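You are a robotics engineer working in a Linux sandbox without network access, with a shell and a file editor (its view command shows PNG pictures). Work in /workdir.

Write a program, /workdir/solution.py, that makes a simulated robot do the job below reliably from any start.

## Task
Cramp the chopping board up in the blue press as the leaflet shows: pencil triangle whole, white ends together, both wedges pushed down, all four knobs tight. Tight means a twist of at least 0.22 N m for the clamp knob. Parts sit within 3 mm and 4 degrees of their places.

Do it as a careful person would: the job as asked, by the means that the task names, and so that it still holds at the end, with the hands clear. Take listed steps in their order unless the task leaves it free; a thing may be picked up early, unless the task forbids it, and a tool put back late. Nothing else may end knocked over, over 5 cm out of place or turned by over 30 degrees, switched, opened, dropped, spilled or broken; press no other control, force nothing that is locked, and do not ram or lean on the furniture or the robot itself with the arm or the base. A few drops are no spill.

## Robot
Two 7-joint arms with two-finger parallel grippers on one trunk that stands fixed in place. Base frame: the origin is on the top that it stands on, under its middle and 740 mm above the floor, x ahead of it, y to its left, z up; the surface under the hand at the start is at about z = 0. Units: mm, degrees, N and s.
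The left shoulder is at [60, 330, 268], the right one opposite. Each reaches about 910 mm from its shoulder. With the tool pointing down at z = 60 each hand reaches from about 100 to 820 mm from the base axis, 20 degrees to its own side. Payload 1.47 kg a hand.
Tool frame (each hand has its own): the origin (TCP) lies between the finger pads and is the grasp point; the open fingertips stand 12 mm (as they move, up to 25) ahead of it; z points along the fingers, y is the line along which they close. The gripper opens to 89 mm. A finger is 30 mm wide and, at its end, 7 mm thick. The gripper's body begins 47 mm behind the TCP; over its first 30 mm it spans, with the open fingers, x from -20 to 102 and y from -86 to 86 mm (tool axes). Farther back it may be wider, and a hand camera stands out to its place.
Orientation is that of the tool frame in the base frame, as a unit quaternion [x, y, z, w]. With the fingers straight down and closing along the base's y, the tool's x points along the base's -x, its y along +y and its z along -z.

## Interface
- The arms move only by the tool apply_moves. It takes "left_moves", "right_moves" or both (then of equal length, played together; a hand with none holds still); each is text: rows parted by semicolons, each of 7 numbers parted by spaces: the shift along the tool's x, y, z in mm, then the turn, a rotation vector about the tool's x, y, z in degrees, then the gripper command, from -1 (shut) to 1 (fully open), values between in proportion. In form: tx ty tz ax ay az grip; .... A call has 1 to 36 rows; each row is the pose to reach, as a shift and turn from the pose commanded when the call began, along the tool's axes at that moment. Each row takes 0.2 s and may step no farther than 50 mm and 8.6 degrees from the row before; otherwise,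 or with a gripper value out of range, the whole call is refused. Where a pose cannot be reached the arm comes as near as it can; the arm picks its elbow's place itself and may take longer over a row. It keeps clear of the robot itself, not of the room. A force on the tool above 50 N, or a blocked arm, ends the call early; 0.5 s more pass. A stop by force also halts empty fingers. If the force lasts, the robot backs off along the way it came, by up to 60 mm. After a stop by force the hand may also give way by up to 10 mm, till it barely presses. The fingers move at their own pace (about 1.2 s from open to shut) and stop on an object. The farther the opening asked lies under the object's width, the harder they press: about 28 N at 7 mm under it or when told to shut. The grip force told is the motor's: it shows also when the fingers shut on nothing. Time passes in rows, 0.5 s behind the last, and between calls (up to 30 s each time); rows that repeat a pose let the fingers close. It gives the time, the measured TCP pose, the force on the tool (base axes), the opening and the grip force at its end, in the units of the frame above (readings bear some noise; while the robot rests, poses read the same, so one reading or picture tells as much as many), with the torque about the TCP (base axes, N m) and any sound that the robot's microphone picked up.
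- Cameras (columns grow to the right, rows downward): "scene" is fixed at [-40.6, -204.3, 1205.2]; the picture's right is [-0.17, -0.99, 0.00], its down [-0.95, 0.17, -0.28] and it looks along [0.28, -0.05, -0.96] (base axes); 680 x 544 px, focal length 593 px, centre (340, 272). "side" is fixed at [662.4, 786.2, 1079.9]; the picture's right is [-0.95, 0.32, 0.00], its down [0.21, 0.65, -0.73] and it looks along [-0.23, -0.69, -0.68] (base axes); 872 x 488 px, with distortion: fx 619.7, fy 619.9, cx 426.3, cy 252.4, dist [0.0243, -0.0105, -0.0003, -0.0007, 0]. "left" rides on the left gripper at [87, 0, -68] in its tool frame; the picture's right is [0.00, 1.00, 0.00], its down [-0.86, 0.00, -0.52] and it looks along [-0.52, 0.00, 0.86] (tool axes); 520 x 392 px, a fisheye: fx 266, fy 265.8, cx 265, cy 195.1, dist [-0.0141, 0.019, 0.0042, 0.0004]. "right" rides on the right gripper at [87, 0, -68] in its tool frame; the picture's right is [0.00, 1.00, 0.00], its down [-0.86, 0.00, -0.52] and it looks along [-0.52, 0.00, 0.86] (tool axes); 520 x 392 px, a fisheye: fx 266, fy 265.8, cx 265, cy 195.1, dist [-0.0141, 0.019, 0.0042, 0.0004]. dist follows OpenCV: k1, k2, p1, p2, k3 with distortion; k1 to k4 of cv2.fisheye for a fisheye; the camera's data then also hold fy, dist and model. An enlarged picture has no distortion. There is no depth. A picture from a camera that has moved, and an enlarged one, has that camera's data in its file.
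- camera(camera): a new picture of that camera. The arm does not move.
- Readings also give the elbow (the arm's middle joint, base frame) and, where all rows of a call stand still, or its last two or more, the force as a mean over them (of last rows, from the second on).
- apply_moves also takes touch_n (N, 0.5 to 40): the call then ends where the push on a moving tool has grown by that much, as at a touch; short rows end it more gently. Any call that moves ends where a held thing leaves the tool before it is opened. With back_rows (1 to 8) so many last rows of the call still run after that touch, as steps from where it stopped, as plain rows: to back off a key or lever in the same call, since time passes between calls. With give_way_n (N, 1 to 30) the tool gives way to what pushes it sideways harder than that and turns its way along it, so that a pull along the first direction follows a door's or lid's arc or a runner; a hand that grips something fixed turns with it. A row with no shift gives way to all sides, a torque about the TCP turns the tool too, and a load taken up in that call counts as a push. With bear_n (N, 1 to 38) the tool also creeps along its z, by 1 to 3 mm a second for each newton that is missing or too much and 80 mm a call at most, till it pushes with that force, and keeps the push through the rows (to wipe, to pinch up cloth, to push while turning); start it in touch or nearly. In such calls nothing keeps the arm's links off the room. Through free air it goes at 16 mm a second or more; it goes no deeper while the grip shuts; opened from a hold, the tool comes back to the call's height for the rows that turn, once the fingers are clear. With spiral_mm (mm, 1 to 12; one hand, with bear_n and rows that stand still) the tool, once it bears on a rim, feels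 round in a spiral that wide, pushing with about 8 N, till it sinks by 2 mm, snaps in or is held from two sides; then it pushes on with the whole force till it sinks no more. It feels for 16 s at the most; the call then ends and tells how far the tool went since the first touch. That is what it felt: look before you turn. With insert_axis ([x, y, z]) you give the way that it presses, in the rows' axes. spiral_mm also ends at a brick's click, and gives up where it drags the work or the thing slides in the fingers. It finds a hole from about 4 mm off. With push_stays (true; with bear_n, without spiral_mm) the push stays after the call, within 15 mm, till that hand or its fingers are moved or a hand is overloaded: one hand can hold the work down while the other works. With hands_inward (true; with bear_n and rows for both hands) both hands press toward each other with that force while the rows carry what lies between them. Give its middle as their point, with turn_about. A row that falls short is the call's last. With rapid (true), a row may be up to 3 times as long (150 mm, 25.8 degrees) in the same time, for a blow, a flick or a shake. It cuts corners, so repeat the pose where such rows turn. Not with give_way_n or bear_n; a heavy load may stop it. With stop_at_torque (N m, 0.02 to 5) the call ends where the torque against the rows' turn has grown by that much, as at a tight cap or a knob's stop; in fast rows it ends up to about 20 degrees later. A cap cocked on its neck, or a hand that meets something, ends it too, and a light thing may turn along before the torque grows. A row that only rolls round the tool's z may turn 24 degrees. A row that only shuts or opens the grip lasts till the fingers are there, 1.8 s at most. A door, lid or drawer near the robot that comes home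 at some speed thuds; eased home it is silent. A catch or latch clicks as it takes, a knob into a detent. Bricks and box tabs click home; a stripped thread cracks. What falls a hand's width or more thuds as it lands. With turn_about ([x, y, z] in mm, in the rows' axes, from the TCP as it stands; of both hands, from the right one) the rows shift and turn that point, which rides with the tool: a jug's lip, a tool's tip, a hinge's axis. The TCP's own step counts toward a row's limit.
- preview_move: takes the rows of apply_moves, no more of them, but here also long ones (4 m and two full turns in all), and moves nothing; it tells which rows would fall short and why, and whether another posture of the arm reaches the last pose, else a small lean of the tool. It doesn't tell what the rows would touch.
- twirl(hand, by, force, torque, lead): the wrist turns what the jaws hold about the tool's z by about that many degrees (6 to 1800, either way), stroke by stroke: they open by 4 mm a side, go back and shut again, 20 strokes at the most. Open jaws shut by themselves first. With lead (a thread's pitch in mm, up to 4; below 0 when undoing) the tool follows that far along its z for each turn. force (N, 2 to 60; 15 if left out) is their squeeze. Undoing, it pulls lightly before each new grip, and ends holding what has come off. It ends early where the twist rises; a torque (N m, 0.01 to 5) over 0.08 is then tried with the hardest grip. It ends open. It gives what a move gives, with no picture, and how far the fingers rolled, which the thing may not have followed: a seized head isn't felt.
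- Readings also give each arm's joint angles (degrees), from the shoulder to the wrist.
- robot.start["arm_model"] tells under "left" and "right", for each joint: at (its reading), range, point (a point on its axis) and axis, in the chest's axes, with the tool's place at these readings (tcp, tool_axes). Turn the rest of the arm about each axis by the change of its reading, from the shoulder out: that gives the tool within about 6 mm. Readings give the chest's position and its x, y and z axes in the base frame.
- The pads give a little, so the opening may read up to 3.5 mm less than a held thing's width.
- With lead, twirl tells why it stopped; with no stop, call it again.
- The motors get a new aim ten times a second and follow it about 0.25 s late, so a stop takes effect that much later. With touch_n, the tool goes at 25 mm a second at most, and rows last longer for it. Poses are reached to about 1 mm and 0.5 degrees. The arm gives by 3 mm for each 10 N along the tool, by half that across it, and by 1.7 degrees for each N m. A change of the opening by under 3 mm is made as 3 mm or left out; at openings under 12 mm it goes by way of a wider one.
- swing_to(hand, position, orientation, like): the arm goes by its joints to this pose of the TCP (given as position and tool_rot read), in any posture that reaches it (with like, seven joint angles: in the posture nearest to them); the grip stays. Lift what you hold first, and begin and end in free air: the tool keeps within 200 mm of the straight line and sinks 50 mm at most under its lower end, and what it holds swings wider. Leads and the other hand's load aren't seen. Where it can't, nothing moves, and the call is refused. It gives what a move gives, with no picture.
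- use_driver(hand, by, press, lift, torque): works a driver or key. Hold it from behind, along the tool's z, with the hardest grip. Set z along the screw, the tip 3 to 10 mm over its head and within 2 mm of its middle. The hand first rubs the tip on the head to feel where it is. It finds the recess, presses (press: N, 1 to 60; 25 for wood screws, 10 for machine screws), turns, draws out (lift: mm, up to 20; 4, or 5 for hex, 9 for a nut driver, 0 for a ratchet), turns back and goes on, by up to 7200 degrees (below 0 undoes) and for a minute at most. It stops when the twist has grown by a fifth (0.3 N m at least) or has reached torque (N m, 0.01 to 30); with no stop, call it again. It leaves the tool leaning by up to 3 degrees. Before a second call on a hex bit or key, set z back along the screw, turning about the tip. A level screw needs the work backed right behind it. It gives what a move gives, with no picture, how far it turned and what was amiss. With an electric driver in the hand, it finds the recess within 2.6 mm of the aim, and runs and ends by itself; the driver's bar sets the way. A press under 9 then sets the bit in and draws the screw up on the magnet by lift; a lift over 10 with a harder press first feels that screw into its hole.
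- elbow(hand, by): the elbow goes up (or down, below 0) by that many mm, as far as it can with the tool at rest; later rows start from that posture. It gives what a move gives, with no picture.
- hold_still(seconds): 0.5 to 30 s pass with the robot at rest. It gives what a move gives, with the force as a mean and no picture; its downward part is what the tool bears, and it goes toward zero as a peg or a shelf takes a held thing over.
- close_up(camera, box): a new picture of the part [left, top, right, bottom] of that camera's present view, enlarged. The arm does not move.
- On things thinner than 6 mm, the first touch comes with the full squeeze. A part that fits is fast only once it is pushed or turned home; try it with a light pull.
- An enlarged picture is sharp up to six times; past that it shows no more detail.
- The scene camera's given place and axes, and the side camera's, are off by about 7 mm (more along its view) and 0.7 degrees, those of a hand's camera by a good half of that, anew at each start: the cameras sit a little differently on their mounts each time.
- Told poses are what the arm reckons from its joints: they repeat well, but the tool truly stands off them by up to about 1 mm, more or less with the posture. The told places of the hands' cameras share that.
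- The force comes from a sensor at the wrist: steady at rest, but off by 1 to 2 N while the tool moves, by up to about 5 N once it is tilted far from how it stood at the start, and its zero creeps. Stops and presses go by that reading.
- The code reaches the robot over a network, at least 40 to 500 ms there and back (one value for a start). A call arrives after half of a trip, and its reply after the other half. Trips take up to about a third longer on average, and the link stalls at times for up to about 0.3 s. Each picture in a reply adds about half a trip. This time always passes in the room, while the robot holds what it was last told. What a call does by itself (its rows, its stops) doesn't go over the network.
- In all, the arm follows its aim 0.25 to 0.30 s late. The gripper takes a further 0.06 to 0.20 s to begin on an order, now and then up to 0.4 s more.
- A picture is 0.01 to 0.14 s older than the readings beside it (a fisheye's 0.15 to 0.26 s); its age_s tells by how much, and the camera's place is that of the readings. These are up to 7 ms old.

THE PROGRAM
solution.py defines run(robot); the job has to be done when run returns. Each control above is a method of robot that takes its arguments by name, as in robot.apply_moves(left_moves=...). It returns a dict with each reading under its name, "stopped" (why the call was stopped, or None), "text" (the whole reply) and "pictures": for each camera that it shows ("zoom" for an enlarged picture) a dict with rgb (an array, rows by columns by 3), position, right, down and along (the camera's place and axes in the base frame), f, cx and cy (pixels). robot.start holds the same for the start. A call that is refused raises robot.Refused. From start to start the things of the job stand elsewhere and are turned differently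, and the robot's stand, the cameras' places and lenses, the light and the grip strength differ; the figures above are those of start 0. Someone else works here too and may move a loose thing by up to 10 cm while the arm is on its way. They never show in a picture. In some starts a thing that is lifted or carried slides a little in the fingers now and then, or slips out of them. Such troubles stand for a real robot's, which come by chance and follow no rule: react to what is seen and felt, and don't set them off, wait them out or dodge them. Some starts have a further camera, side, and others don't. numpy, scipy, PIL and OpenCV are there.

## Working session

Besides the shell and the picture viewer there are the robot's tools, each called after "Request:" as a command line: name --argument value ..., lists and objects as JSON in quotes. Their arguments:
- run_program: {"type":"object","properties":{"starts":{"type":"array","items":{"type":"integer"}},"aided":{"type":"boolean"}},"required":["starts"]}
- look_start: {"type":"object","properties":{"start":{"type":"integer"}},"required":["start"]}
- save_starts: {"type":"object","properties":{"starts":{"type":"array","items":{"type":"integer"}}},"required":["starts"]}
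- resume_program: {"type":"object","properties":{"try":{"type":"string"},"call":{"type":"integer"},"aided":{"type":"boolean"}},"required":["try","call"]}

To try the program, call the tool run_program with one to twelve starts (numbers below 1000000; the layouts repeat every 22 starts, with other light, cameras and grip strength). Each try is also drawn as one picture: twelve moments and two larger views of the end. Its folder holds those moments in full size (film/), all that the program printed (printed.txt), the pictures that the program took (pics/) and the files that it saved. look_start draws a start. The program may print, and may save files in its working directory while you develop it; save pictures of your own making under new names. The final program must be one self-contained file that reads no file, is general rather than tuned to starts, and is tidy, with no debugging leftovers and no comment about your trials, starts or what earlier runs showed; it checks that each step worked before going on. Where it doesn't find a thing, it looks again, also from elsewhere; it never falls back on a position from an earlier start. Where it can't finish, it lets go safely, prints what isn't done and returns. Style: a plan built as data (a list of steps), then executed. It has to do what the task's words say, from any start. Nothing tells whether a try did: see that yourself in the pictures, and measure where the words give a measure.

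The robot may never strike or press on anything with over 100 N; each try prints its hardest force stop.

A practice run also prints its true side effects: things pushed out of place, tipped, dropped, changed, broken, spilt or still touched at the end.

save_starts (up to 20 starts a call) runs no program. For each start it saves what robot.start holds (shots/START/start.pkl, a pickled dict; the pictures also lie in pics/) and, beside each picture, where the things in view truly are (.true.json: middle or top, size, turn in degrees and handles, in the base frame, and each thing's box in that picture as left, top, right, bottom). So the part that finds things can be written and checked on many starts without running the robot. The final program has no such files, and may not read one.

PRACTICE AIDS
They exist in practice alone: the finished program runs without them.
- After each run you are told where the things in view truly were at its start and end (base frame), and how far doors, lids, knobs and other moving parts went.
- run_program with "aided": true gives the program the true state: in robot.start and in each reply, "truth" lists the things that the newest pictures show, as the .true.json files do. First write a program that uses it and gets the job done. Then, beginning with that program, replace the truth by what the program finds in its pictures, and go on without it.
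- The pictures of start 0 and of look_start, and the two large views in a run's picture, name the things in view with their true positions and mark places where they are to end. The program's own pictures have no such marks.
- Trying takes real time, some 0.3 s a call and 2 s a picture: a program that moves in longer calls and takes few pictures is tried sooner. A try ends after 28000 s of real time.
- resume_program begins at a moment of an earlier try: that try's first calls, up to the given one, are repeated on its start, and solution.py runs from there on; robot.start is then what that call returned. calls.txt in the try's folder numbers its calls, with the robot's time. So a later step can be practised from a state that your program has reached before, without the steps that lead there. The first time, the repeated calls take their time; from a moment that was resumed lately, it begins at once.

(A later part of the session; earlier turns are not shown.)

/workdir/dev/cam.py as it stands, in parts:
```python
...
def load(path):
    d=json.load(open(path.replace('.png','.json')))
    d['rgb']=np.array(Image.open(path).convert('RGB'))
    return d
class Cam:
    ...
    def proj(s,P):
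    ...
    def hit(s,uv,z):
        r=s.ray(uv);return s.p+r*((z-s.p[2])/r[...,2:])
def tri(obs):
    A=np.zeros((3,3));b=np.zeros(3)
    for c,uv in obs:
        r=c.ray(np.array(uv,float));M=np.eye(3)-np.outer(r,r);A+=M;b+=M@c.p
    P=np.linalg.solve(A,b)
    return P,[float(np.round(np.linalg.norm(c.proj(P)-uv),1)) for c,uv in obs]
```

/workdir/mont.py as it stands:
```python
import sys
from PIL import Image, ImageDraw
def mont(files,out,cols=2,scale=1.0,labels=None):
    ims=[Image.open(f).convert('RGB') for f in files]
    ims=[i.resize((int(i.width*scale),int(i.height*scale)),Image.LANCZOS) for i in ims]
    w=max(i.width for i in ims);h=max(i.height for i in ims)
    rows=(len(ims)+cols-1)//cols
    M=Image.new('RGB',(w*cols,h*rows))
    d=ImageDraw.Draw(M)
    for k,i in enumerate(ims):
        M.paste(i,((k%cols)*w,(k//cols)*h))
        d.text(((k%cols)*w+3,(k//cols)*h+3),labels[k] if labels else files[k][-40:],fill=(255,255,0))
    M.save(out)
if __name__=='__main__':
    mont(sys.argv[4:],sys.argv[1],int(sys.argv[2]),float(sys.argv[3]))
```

```bash
cd /workdir
ls runs/012_start0/pics | grep png | tr '\n' ' '; python3 - <<'EOF'
from PIL import Image
import glob
fs=['runs/010_start0/pics/%s_right.png'%n for n in ('340','344','348','351')]
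ims=[Image.open(f).crop((165,130,365,330)).resize((520,520),Image.LANCZOS) for f in fs]
ims+=[Image.open(f) for f in sorted(glob.glob('runs/012_start0/pics/*zoom.png'))]
ims+=[Image.open(f) for f in sorted(glob.glob('runs/012_start0/pics/*right.png'))[-2:]]
M=Image.new('RGB',(1560,1560))
import numpy as np
for k,i in enumerate(ims[:9]): M.paste(Image.fromarray(np.uint8(255*(np.array(i.convert('RGB'))/255)**.6)),(k%3*520,k//3*520))
M.save('v/m.png')
EOF
```

```text
273_right.png 295_zoom.png 403_right.png 413_zoom.png 416_zoom.png 522_right.png 
```

View /workdir/v/m.png

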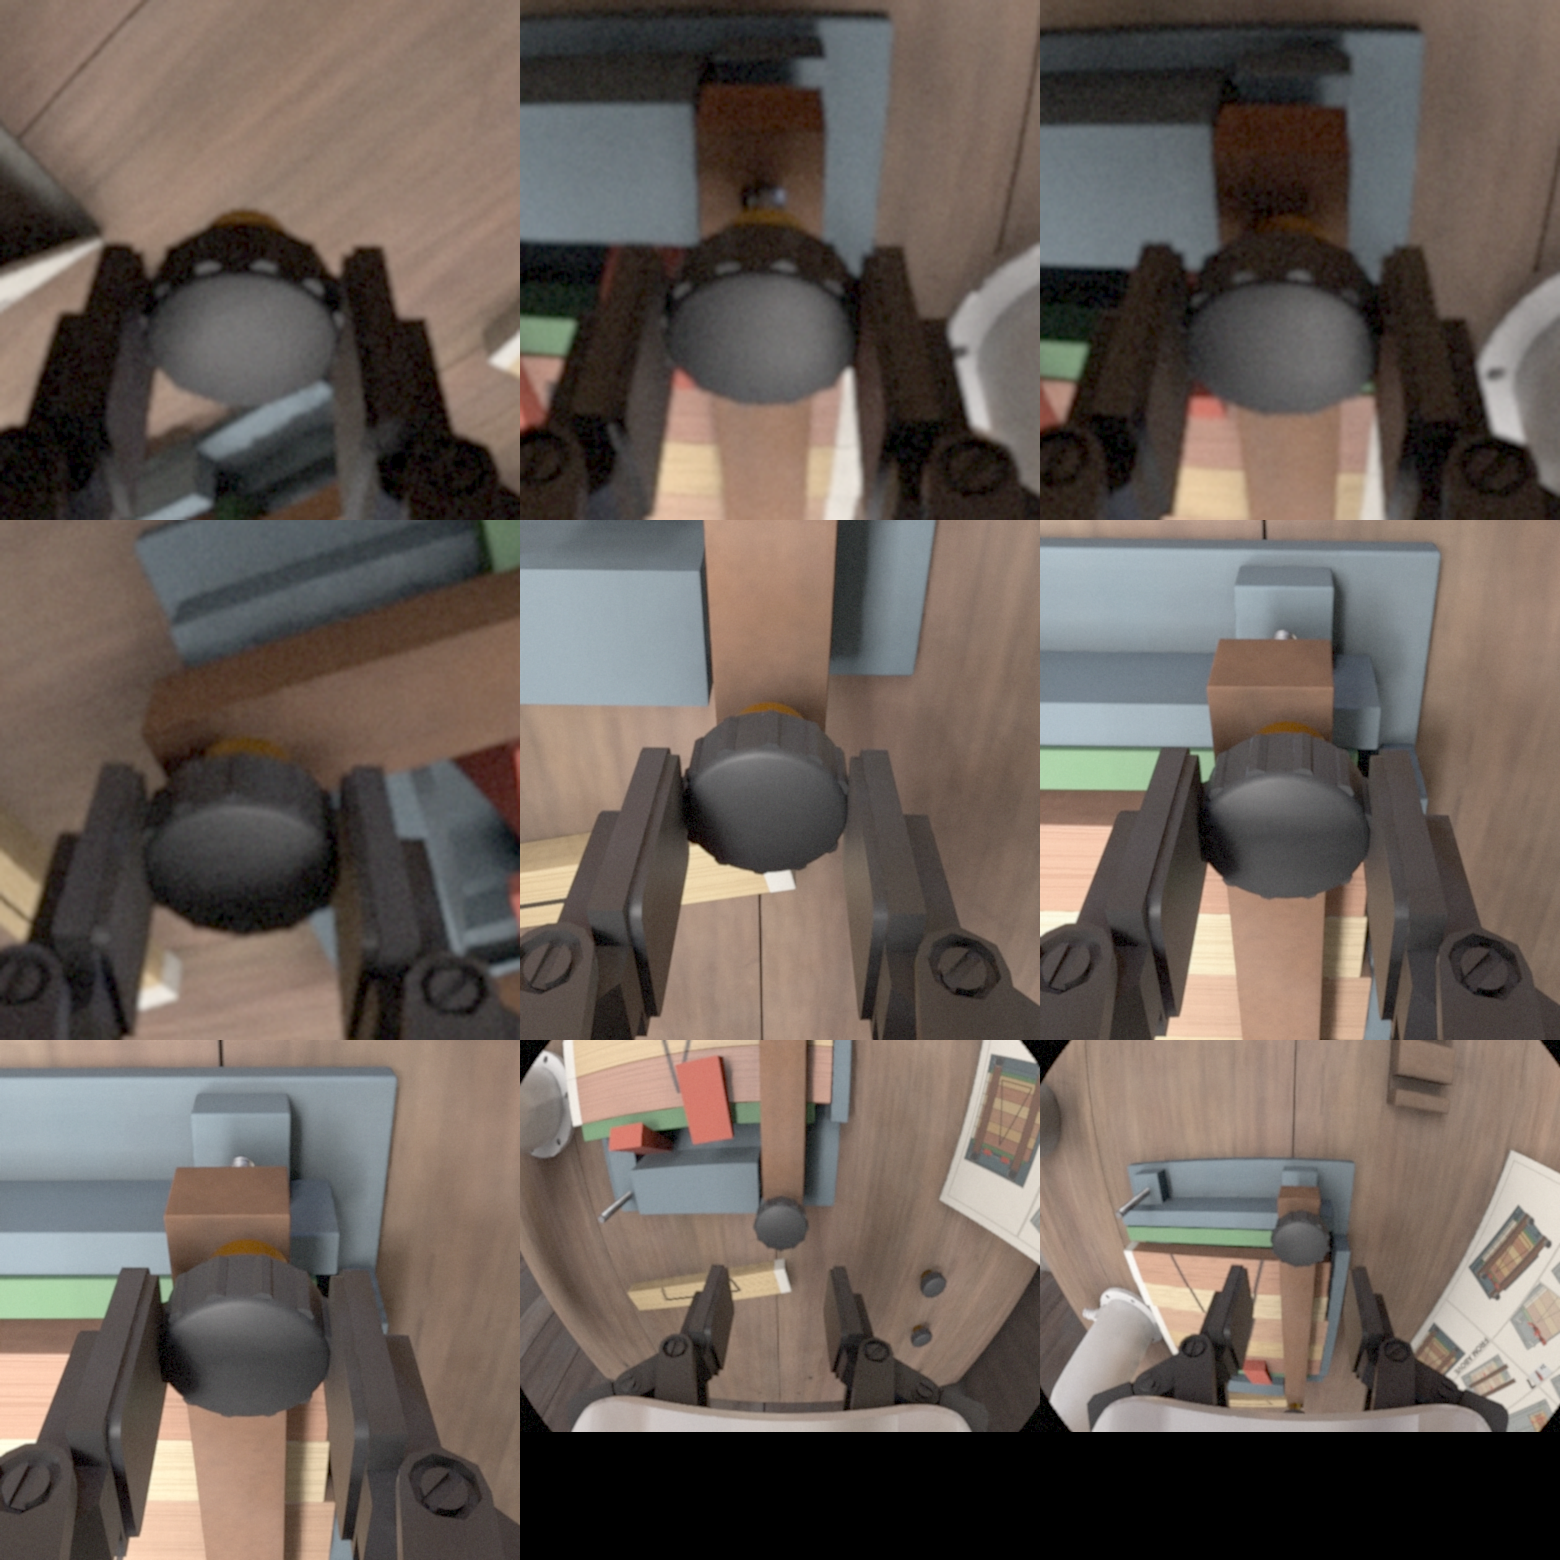

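```bash
cd /workdir
python3 - <<'EOF'
import sys;sys.path.insert(0,'dev')
from cam import *
import glob
out=[]
for s in (0,3,4,7,11,12,15,16):
    fs=[f for f in sorted(glob.glob(f'runs/007_start{s}/pics/*t.png')) if '000_' not in f]
    X,Y=np.meshgrid(np.arange(800,0,-2.5),np.arange(500,-1000,-2.5),indexing='ij')
    P=np.stack([X,Y,0*X],-1);best=np.full(X.shape,1e9);im=np.zeros(X.shape+(3,),np.uint8)
    for f in [fs[i] for i in (0,1,2,6,7)]:
        c=Cam(load(f));uv=c.proj(P).astype(np.float32)
        ok=(uv[...,0]>0)&(uv[...,0]<519)&(uv[...,1]>0)&(uv[...,1]<350)&~((uv[...,1]>235)&(np.abs(uv[...,0]-265)>95))
        d=np.where(ok,np.hypot(X-c.p[0],Y-c.p[1]),1e9);m=d<best
        im[m]=cv2.remap(c.rgb,uv-.5,None,cv2.INTER_LINEAR)[m];best=np.minimum(best,d)
    for x in range(0,801,100): cv2.line(im,(0,int((800-x)/2.5)),(8,int((800-x)/2.5)),(255,255,0))
    out.append(im)
Image.fromarray(np.vstack([np.hstack(out[i:i+2]) for i in range(0,8,2)])).save('v/m.png')
EOF
python3 mont.py v/m2.png 5 0.5 $(for i in $(seq 0 19); do echo shots/$i/pics/*scene.png; done)
```

```text
(no output)
```

View /workdir/v/m.png

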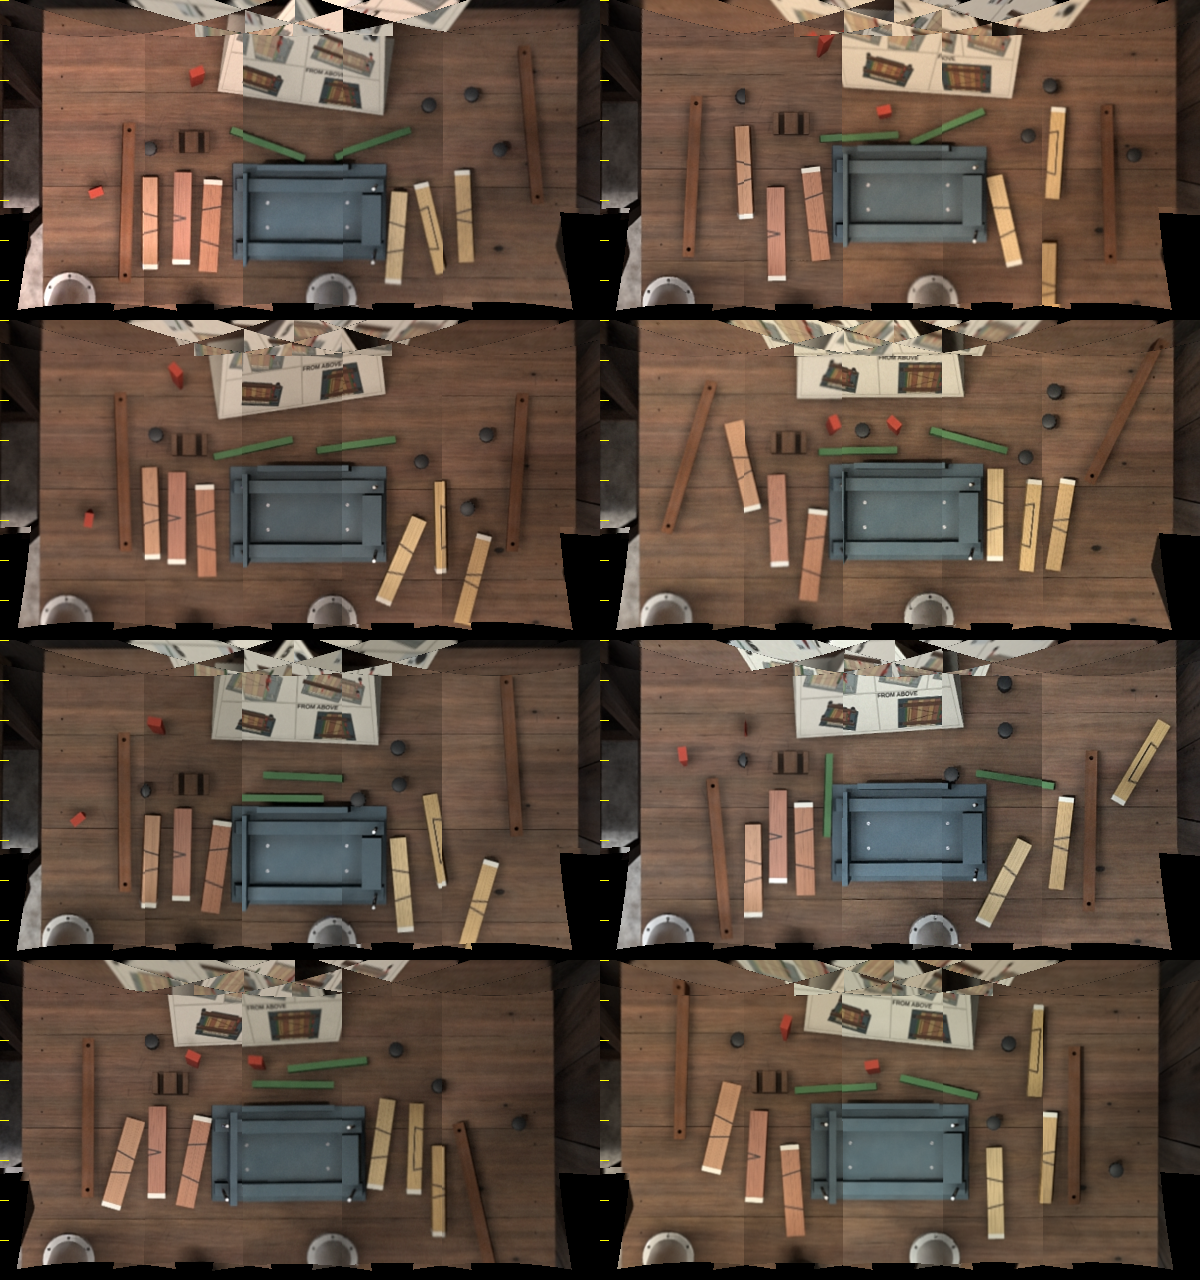

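View /workdir/v/m2.png

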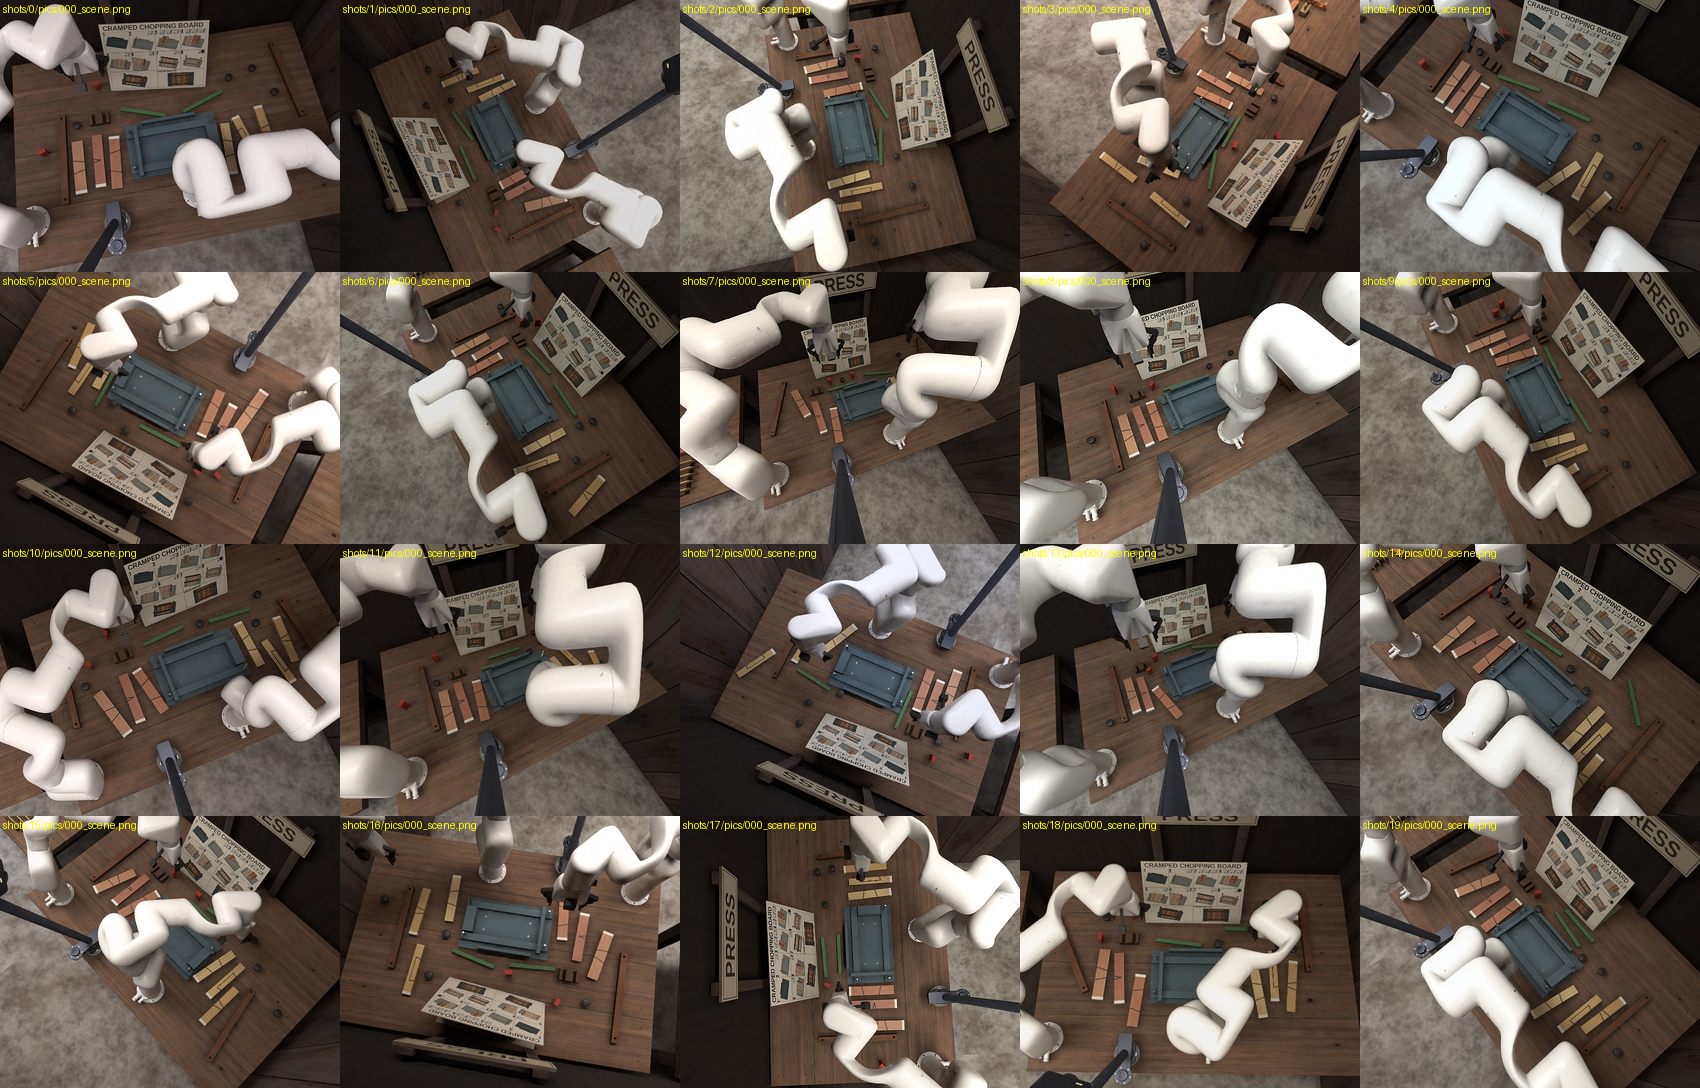

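```bash
cd /workdir && python3 - <<'EOF'
import sys;sys.path.insert(0,'dev')
from cam import *
np.set_printoptions(precision=1,suppress=True)
S=Cam(load('runs/007_start0/pics/000_scene.png'));D=Cam(load('runs/007_start0/pics/000_side.png'))
print(tri([(S,(197,49)),(D,(246,290))]),tri([(S,(419,40)),(D,(253,158))]),S.hit((222,184),0),S.hit((409,172),0),D.hit((341,360),0))
import glob
fs=[f for f in sorted(glob.glob('runs/007_start0/pics/*t.png')) if '000_' not in f]
ims=[]
def crop(f,P,half):
    c=Cam(load(f));u,v=c.proj(P);h=half*c.f[0]/np.linalg.norm(np.array(P)-c.p)
    im=Image.fromarray(np.uint8(255*(c.rgb/255)**.6)).transform((500,500),Image.EXTENT,(u-h,v-h,u+h,v+h),Image.BICUBIC);print(f,c.p,u-h,v-h,2*h/500);return im
ims=[crop(f,(445,15,15),75) for f in [fs[2],fs[6],fs[7],'runs/007_start0/pics/000_side.png','runs/007_start0/pics/000_left.png','runs/012_start0/pics/522_right.png']]
ims+=[crop('runs/010_start0/pics/335_right.png',(480,-436,15),35),crop('runs/010_start0/pics/335_right.png',(640,-480,60),180),crop('runs/007_start0/pics/000_side.png',(640,-100,100),250)]
M=Image.new('RGB',(1500,1500))
for k,i in enumerate(ims): M.paste(i,(k%3*500,k//3*500))
M.save('v/m.png')
import pickle
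for s in range(20):
    d=pickle.load(open(f'shots/{s}/start.pkl','rb'));print(s,d['left_position'],d['right_position'],d['left_joint angles'][2],d['left_joint angles'][6],d['right_joint angles'][6])
EOF
```

```text
(array([724.3, -64.2, 247.6]), [3.7, 3.4]) (array([ 662.2, -479.8,  257.2]), [2.7, 1.5]) [553.4 -42.6   0. ] [ 510.7 -456.8    0. ] [578.6 -49.9   0. ]
runs/007_start0/pics/010_right.png [ 399.7 -230.7  429.2] 81.57848888627257 101.60174104922976 0.16497246466634458
runs/007_start0/pics/024_left.png [400.5 260.2 429.1] 365.05820663692987 101.74289564909174 0.16511370095739575
runs/007_start0/pics/027_left.png [400.   19.7 429.3] 219.16908304413576 89.10870271080381 0.1914756305867403
runs/007_start0/pics/000_side.png [ 662.4  786.2 1079.9] 374.08366488570863 328.2854053551855 0.13950131776002317
runs/007_start0/pics/000_left.png [376.1 -17.3 428.7] 238.9263269184545 47.77974273032763 0.18971081998702669
runs/012_start0/pics/522_right.png [341.4 -12.5 242.7] 308.7790582948636 -46.28493452398878 0.3170851192524768
runs/010_start0/pics/335_right.png [ 592.7 -626.6  237.2] 186.81197317175685 223.84981089802568 0.11871528194402962
runs/010_start0/pics/335_right.png [ 592.7 -626.6  237.2] -106.34825227433063 -47.487296590237264 0.8156902979939045
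runs/007_start0/pics/000_side.png [ 662.4  786.2 1079.9] 184.7897015599937 202.33602361615752 0.4689779088753811
0 [462.3, -17.5, 360.7] [68.1, -730.5, 302.6] 10.7 -137.8 91.4
1 [318.6, -33.7, 380.9] [354.8, -533.5, 325.8] 5.7 -125.9 138.7
2 [316.3, -49.4, 381.2] [188.8, -709.3, 380.1] 5.2 -124.4 109.4
3 [462.4, -12.6, 283.9] [359.9, -529.9, 380.7] 11.2 -138.2 139.9
4 [462.4, -17.6, 279.2] [68.6, -730.2, 344.8] 7.5 -138.2 93.1
5 [462.8, -1.2, 283.3] [346.3, -431.6, 366.0] 13.1 -139.1 147.3
6 [462.2, -26.0, 281.2] [71.1, -730.6, 298.0] 7.4 -137.4 93.5
7 [453.8, -90.4, 297.1] [376.1, -511.2, 357.9] 4.7 -132.1 140.0
8 [318.2, -42.1, 380.6] [68.9, -731.0, 329.7] 13.8 -125.6 93.2
9 [388.3, -50.6, 310.1] [185.9, -710.1, 276.1] 4.1 -130.5 108.5
10 [503.8, -18.3, 289.1] [186.8, -709.8, 327.1] 21.6 -137.5 109.2
11 [462.6, -4.1, 297.2] [344.0, -373.5, 364.6] 16.4 -138.5 148.4
12 [462.2, -11.3, 308.7] [385.2, -511.6, 312.6] 10.6 -138.4 140.3
13 [319.0, -32.9, 380.3] [370.4, -475.6, 338.9] 6.2 -126.0 141.6
14 [462.2, 24.8, 292.5] [101.8, -728.4, 278.0] 11.8 -141.9 96.6
15 [462.0, -28.8, 275.2] [423.0, -442.7, 288.1] 12.9 -136.3 148.4
16 [319.2, -28.4, 380.7] [225.5, -694.4, 304.7] 11.6 -126.9 113.3
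17 [462.2, -15.5, 278.0] [365.2, -526.6, 344.2] 11.4 -137.9 138.8
18 [462.2, -19.1, 334.7] [382.8, -513.8, 342.4] 11.1 -137.6 141.0
19 [390.4, -38.9, 313.4] [68.5, -729.5, 342.4] 4.8 -131.7 93.2
```

View /workdir/v/m.png

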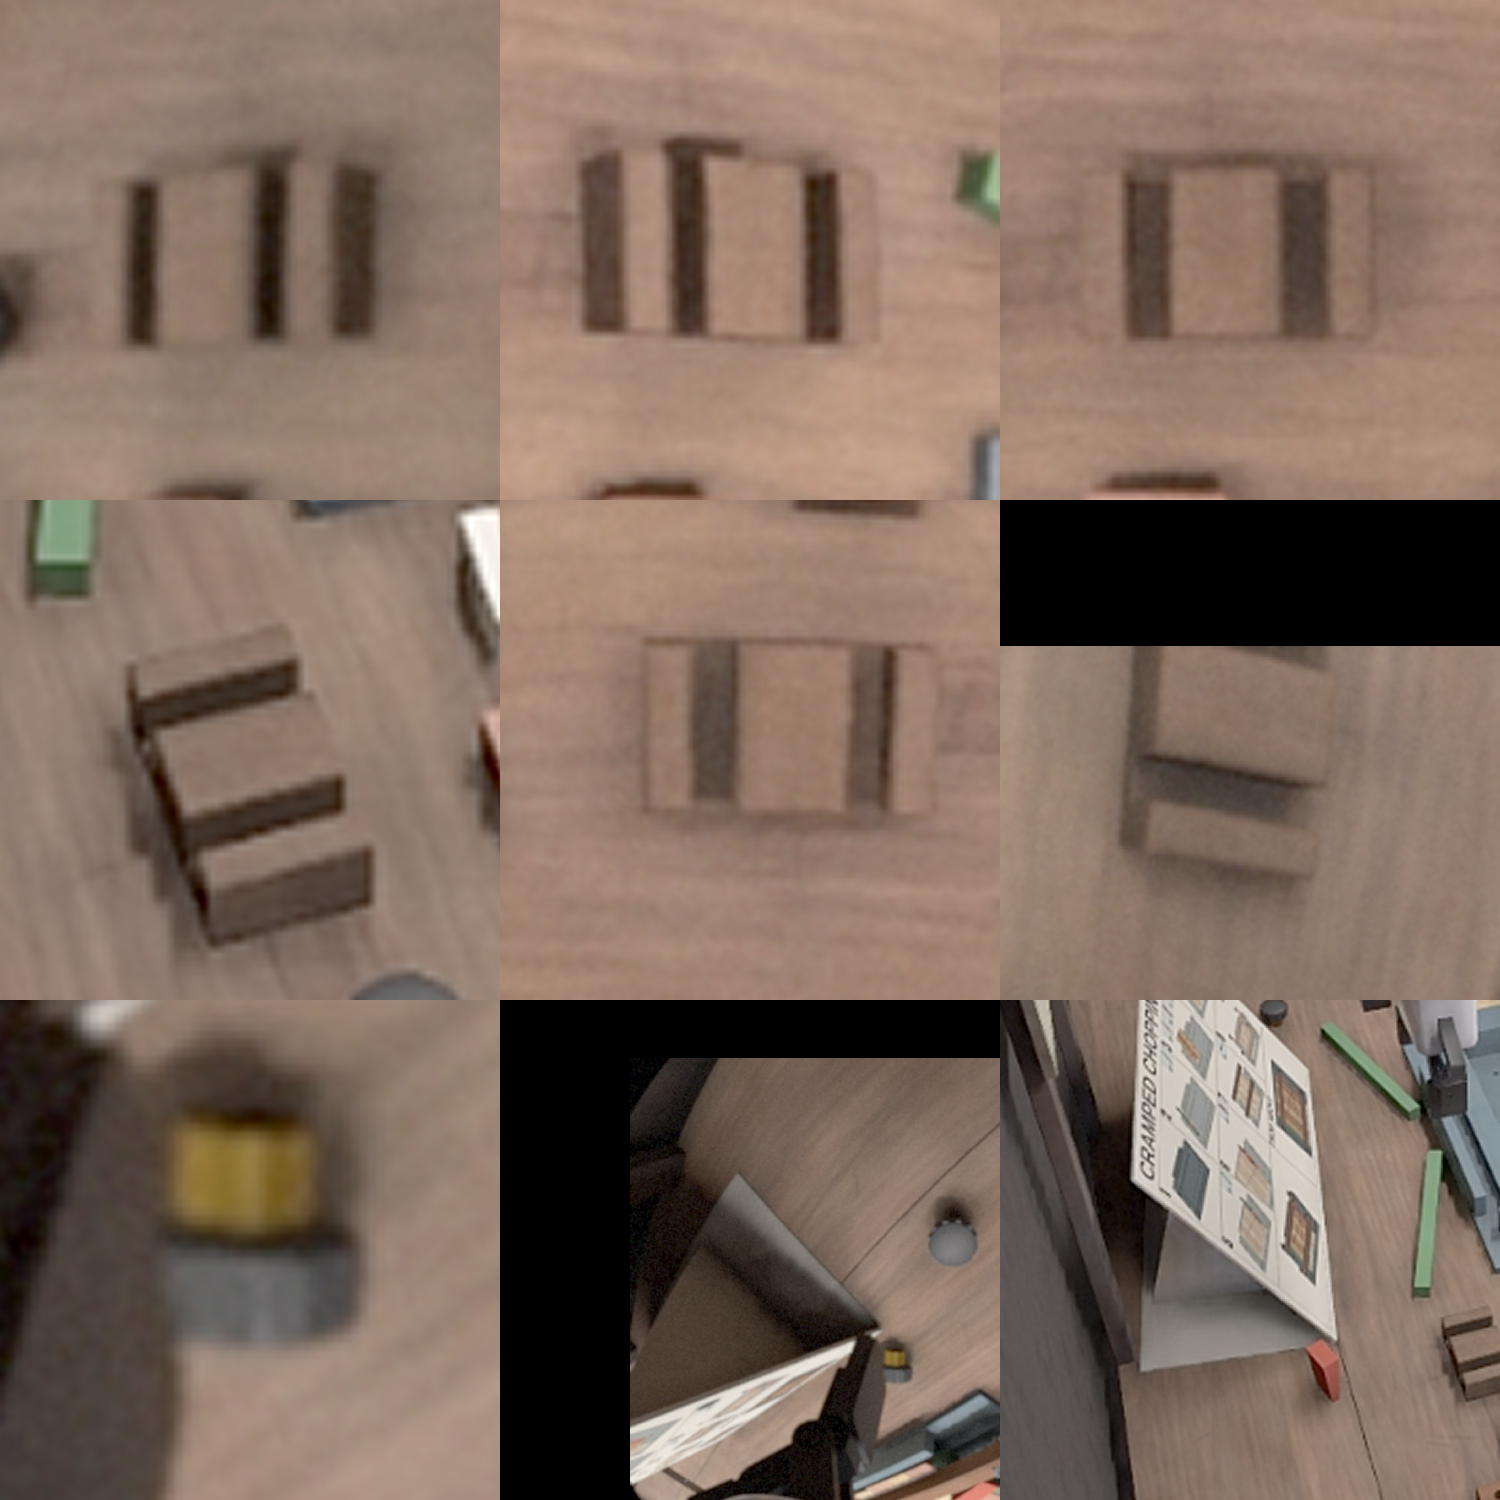

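```bash
cd /workdir
python3 - <<'EOF'
import pickle,numpy as np
from scipy.spatial.transform import Rotation as Rot
np.set_printoptions(precision=3,suppress=True,linewidth=200)
for s in range(0,20,2):
    d=pickle.load(open(f'shots/{s}/start.pkl','rb'))
    for h in('left','right'):
        c=d['pictures'][h];R=Rot.from_quat(d[h+'_tool_rot']).as_matrix()
        print(s,h,((c['position']-np.array(d[h+'_position']))@R).round(1),np.array(c['along'])@R,c['f'],c['cx'],c['cy'],c.get('model'),c['rgb'].shape,np.array(c.get('dist')),d['arm_model'][h]['point'][0])
EOF
python3 mont.py v/m.png 4 0.75 runs/006_start0/pics/{064,068,071,075}_right.png shots/{1,2,3,5,6,8,9,10}/pics/000_right.png
```

```text
0 left [ 86.3   0.  -67.8] [-0.518 -0.001  0.856] 266.0 265.0 195.1 fisheye (392, 520, 3) [-0.014  0.019  0.004  0.   ] [60.0, 330.0, 0.0]
0 right [ 86.6  -0.7 -68. ] [-0.518 -0.001  0.856] 266.0 265.0 195.1 fisheye (392, 520, 3) [-0.014  0.019  0.004  0.   ] [60.0, -330.0, 0.0]
2 left [ 86.3   0.6 -68. ] [-0.519 -0.     0.855] 266.0 265.0 195.1 fisheye (392, 520, 3) [-0.014  0.019  0.004  0.   ] [60.0, 330.0, 0.0]
2 right [ 85.6  -0.2 -67.9] [-0.518  0.001  0.855] 266.0 265.0 195.1 fisheye (392, 520, 3) [-0.014  0.019  0.004  0.   ] [60.0, -330.0, 0.0]
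4 left [ 86.9  -0.  -68.1] [-0.517 -0.001  0.856] 266.0 265.0 195.1 fisheye (392, 520, 3) [-0.014  0.019  0.004  0.   ] [60.0, 330.0, 0.0]
4 right [ 86.7   0.8 -67.5] [-0.518 -0.002  0.855] 266.0 265.0 195.1 fisheye (392, 520, 3) [-0.014  0.019  0.004  0.   ] [60.0, -330.0, 0.0]
6 left [ 86.3   0.  -68.1] [-0.518 -0.001  0.855] 266.0 265.0 195.1 fisheye (392, 520, 3) [-0.014  0.019  0.004  0.   ] [60.0, 330.0, 0.0]
6 right [ 87.4  -0.8 -67.7] [-0.518  0.     0.855] 266.0 265.0 195.1 fisheye (392, 520, 3) [-0.014  0.019  0.004  0.   ] [60.0, -330.0, 0.0]
8 left [ 86.1   0.3 -67.9] [-0.518 -0.001  0.855] 266.0 265.0 195.1 fisheye (392, 520, 3) [-0.014  0.019  0.004  0.   ] [60.0, 330.0, 0.0]
8 right [ 86.4  -0.5 -68. ] [-0.517 -0.     0.856] 266.0 265.0 195.1 fisheye (392, 520, 3) [-0.014  0.019  0.004  0.   ] [60.0, -330.0, 0.0]
10 left [ 86.   0. -68.] [-0.519  0.     0.855] 266.0 265.0 195.1 fisheye (392, 520, 3) [-0.014  0.019  0.004  0.   ] [60.0, 330.0, 0.0]
10 right [ 86.6  -0.8 -68.2] [-0.517 -0.002  0.856] 266.0 265.0 195.1 fisheye (392, 520, 3) [-0.014  0.019  0.004  0.   ] [60.0, -330.0, 0.0]
12 left [ 86.9  -0.4 -68.1] [-0.517  0.     0.856] 266.0 265.0 195.1 fisheye (392, 520, 3) [-0.014  0.019  0.004  0.   ] [60.0, 330.0, 0.0]
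12 right [ 87.2   0.8 -67.8] [-0.518  0.001  0.856] 266.0 265.0 195.1 fisheye (392, 520, 3) [-0.014  0.019  0.004  0.   ] [60.0, -330.0, 0.0]
14 left [ 86.6   0.2 -68.1] [-0.516 -0.     0.857] 266.0 265.0 195.1 fisheye (392, 520, 3) [-0.014  0.019  0.004  0.   ] [60.0, 330.0, 0.0]
14 right [ 85.9  -0.2 -68.1] [-0.517  0.     0.856] 266.0 265.0 195.1 fisheye (392, 520, 3) [-0.014  0.019  0.004  0.   ] [60.0, -330.0, 0.0]
16 left [ 86.4   0.5 -67.8] [-0.518  0.001  0.855] 266.0 265.0 195.1 fisheye (392, 520, 3) [-0.014  0.019  0.004  0.   ] [60.0, 330.0, 0.0]
16 right [ 86.3  -0.7 -67.7] [-0.519 -0.     0.855] 266.0 265.0 195.1 fisheye (392, 520, 3) [-0.014  0.019  0.004  0.   ] [60.0, -330.0, 0.0]
18 left [ 86.9   0.2 -67.9] [-0.516  0.001  0.857] 266.0 265.0 195.1 fisheye (392, 520, 3) [-0.014  0.019  0.004  0.   ] [60.0, 330.0, 0.0]
18 right [ 85.6  -0.2 -67.9] [-0.516  0.001  0.857] 266.0 265.0 195.1 fisheye (392, 520, 3) [-0.014  0.019  0.004  0.   ] [60.0, -330.0, 0.0]
```

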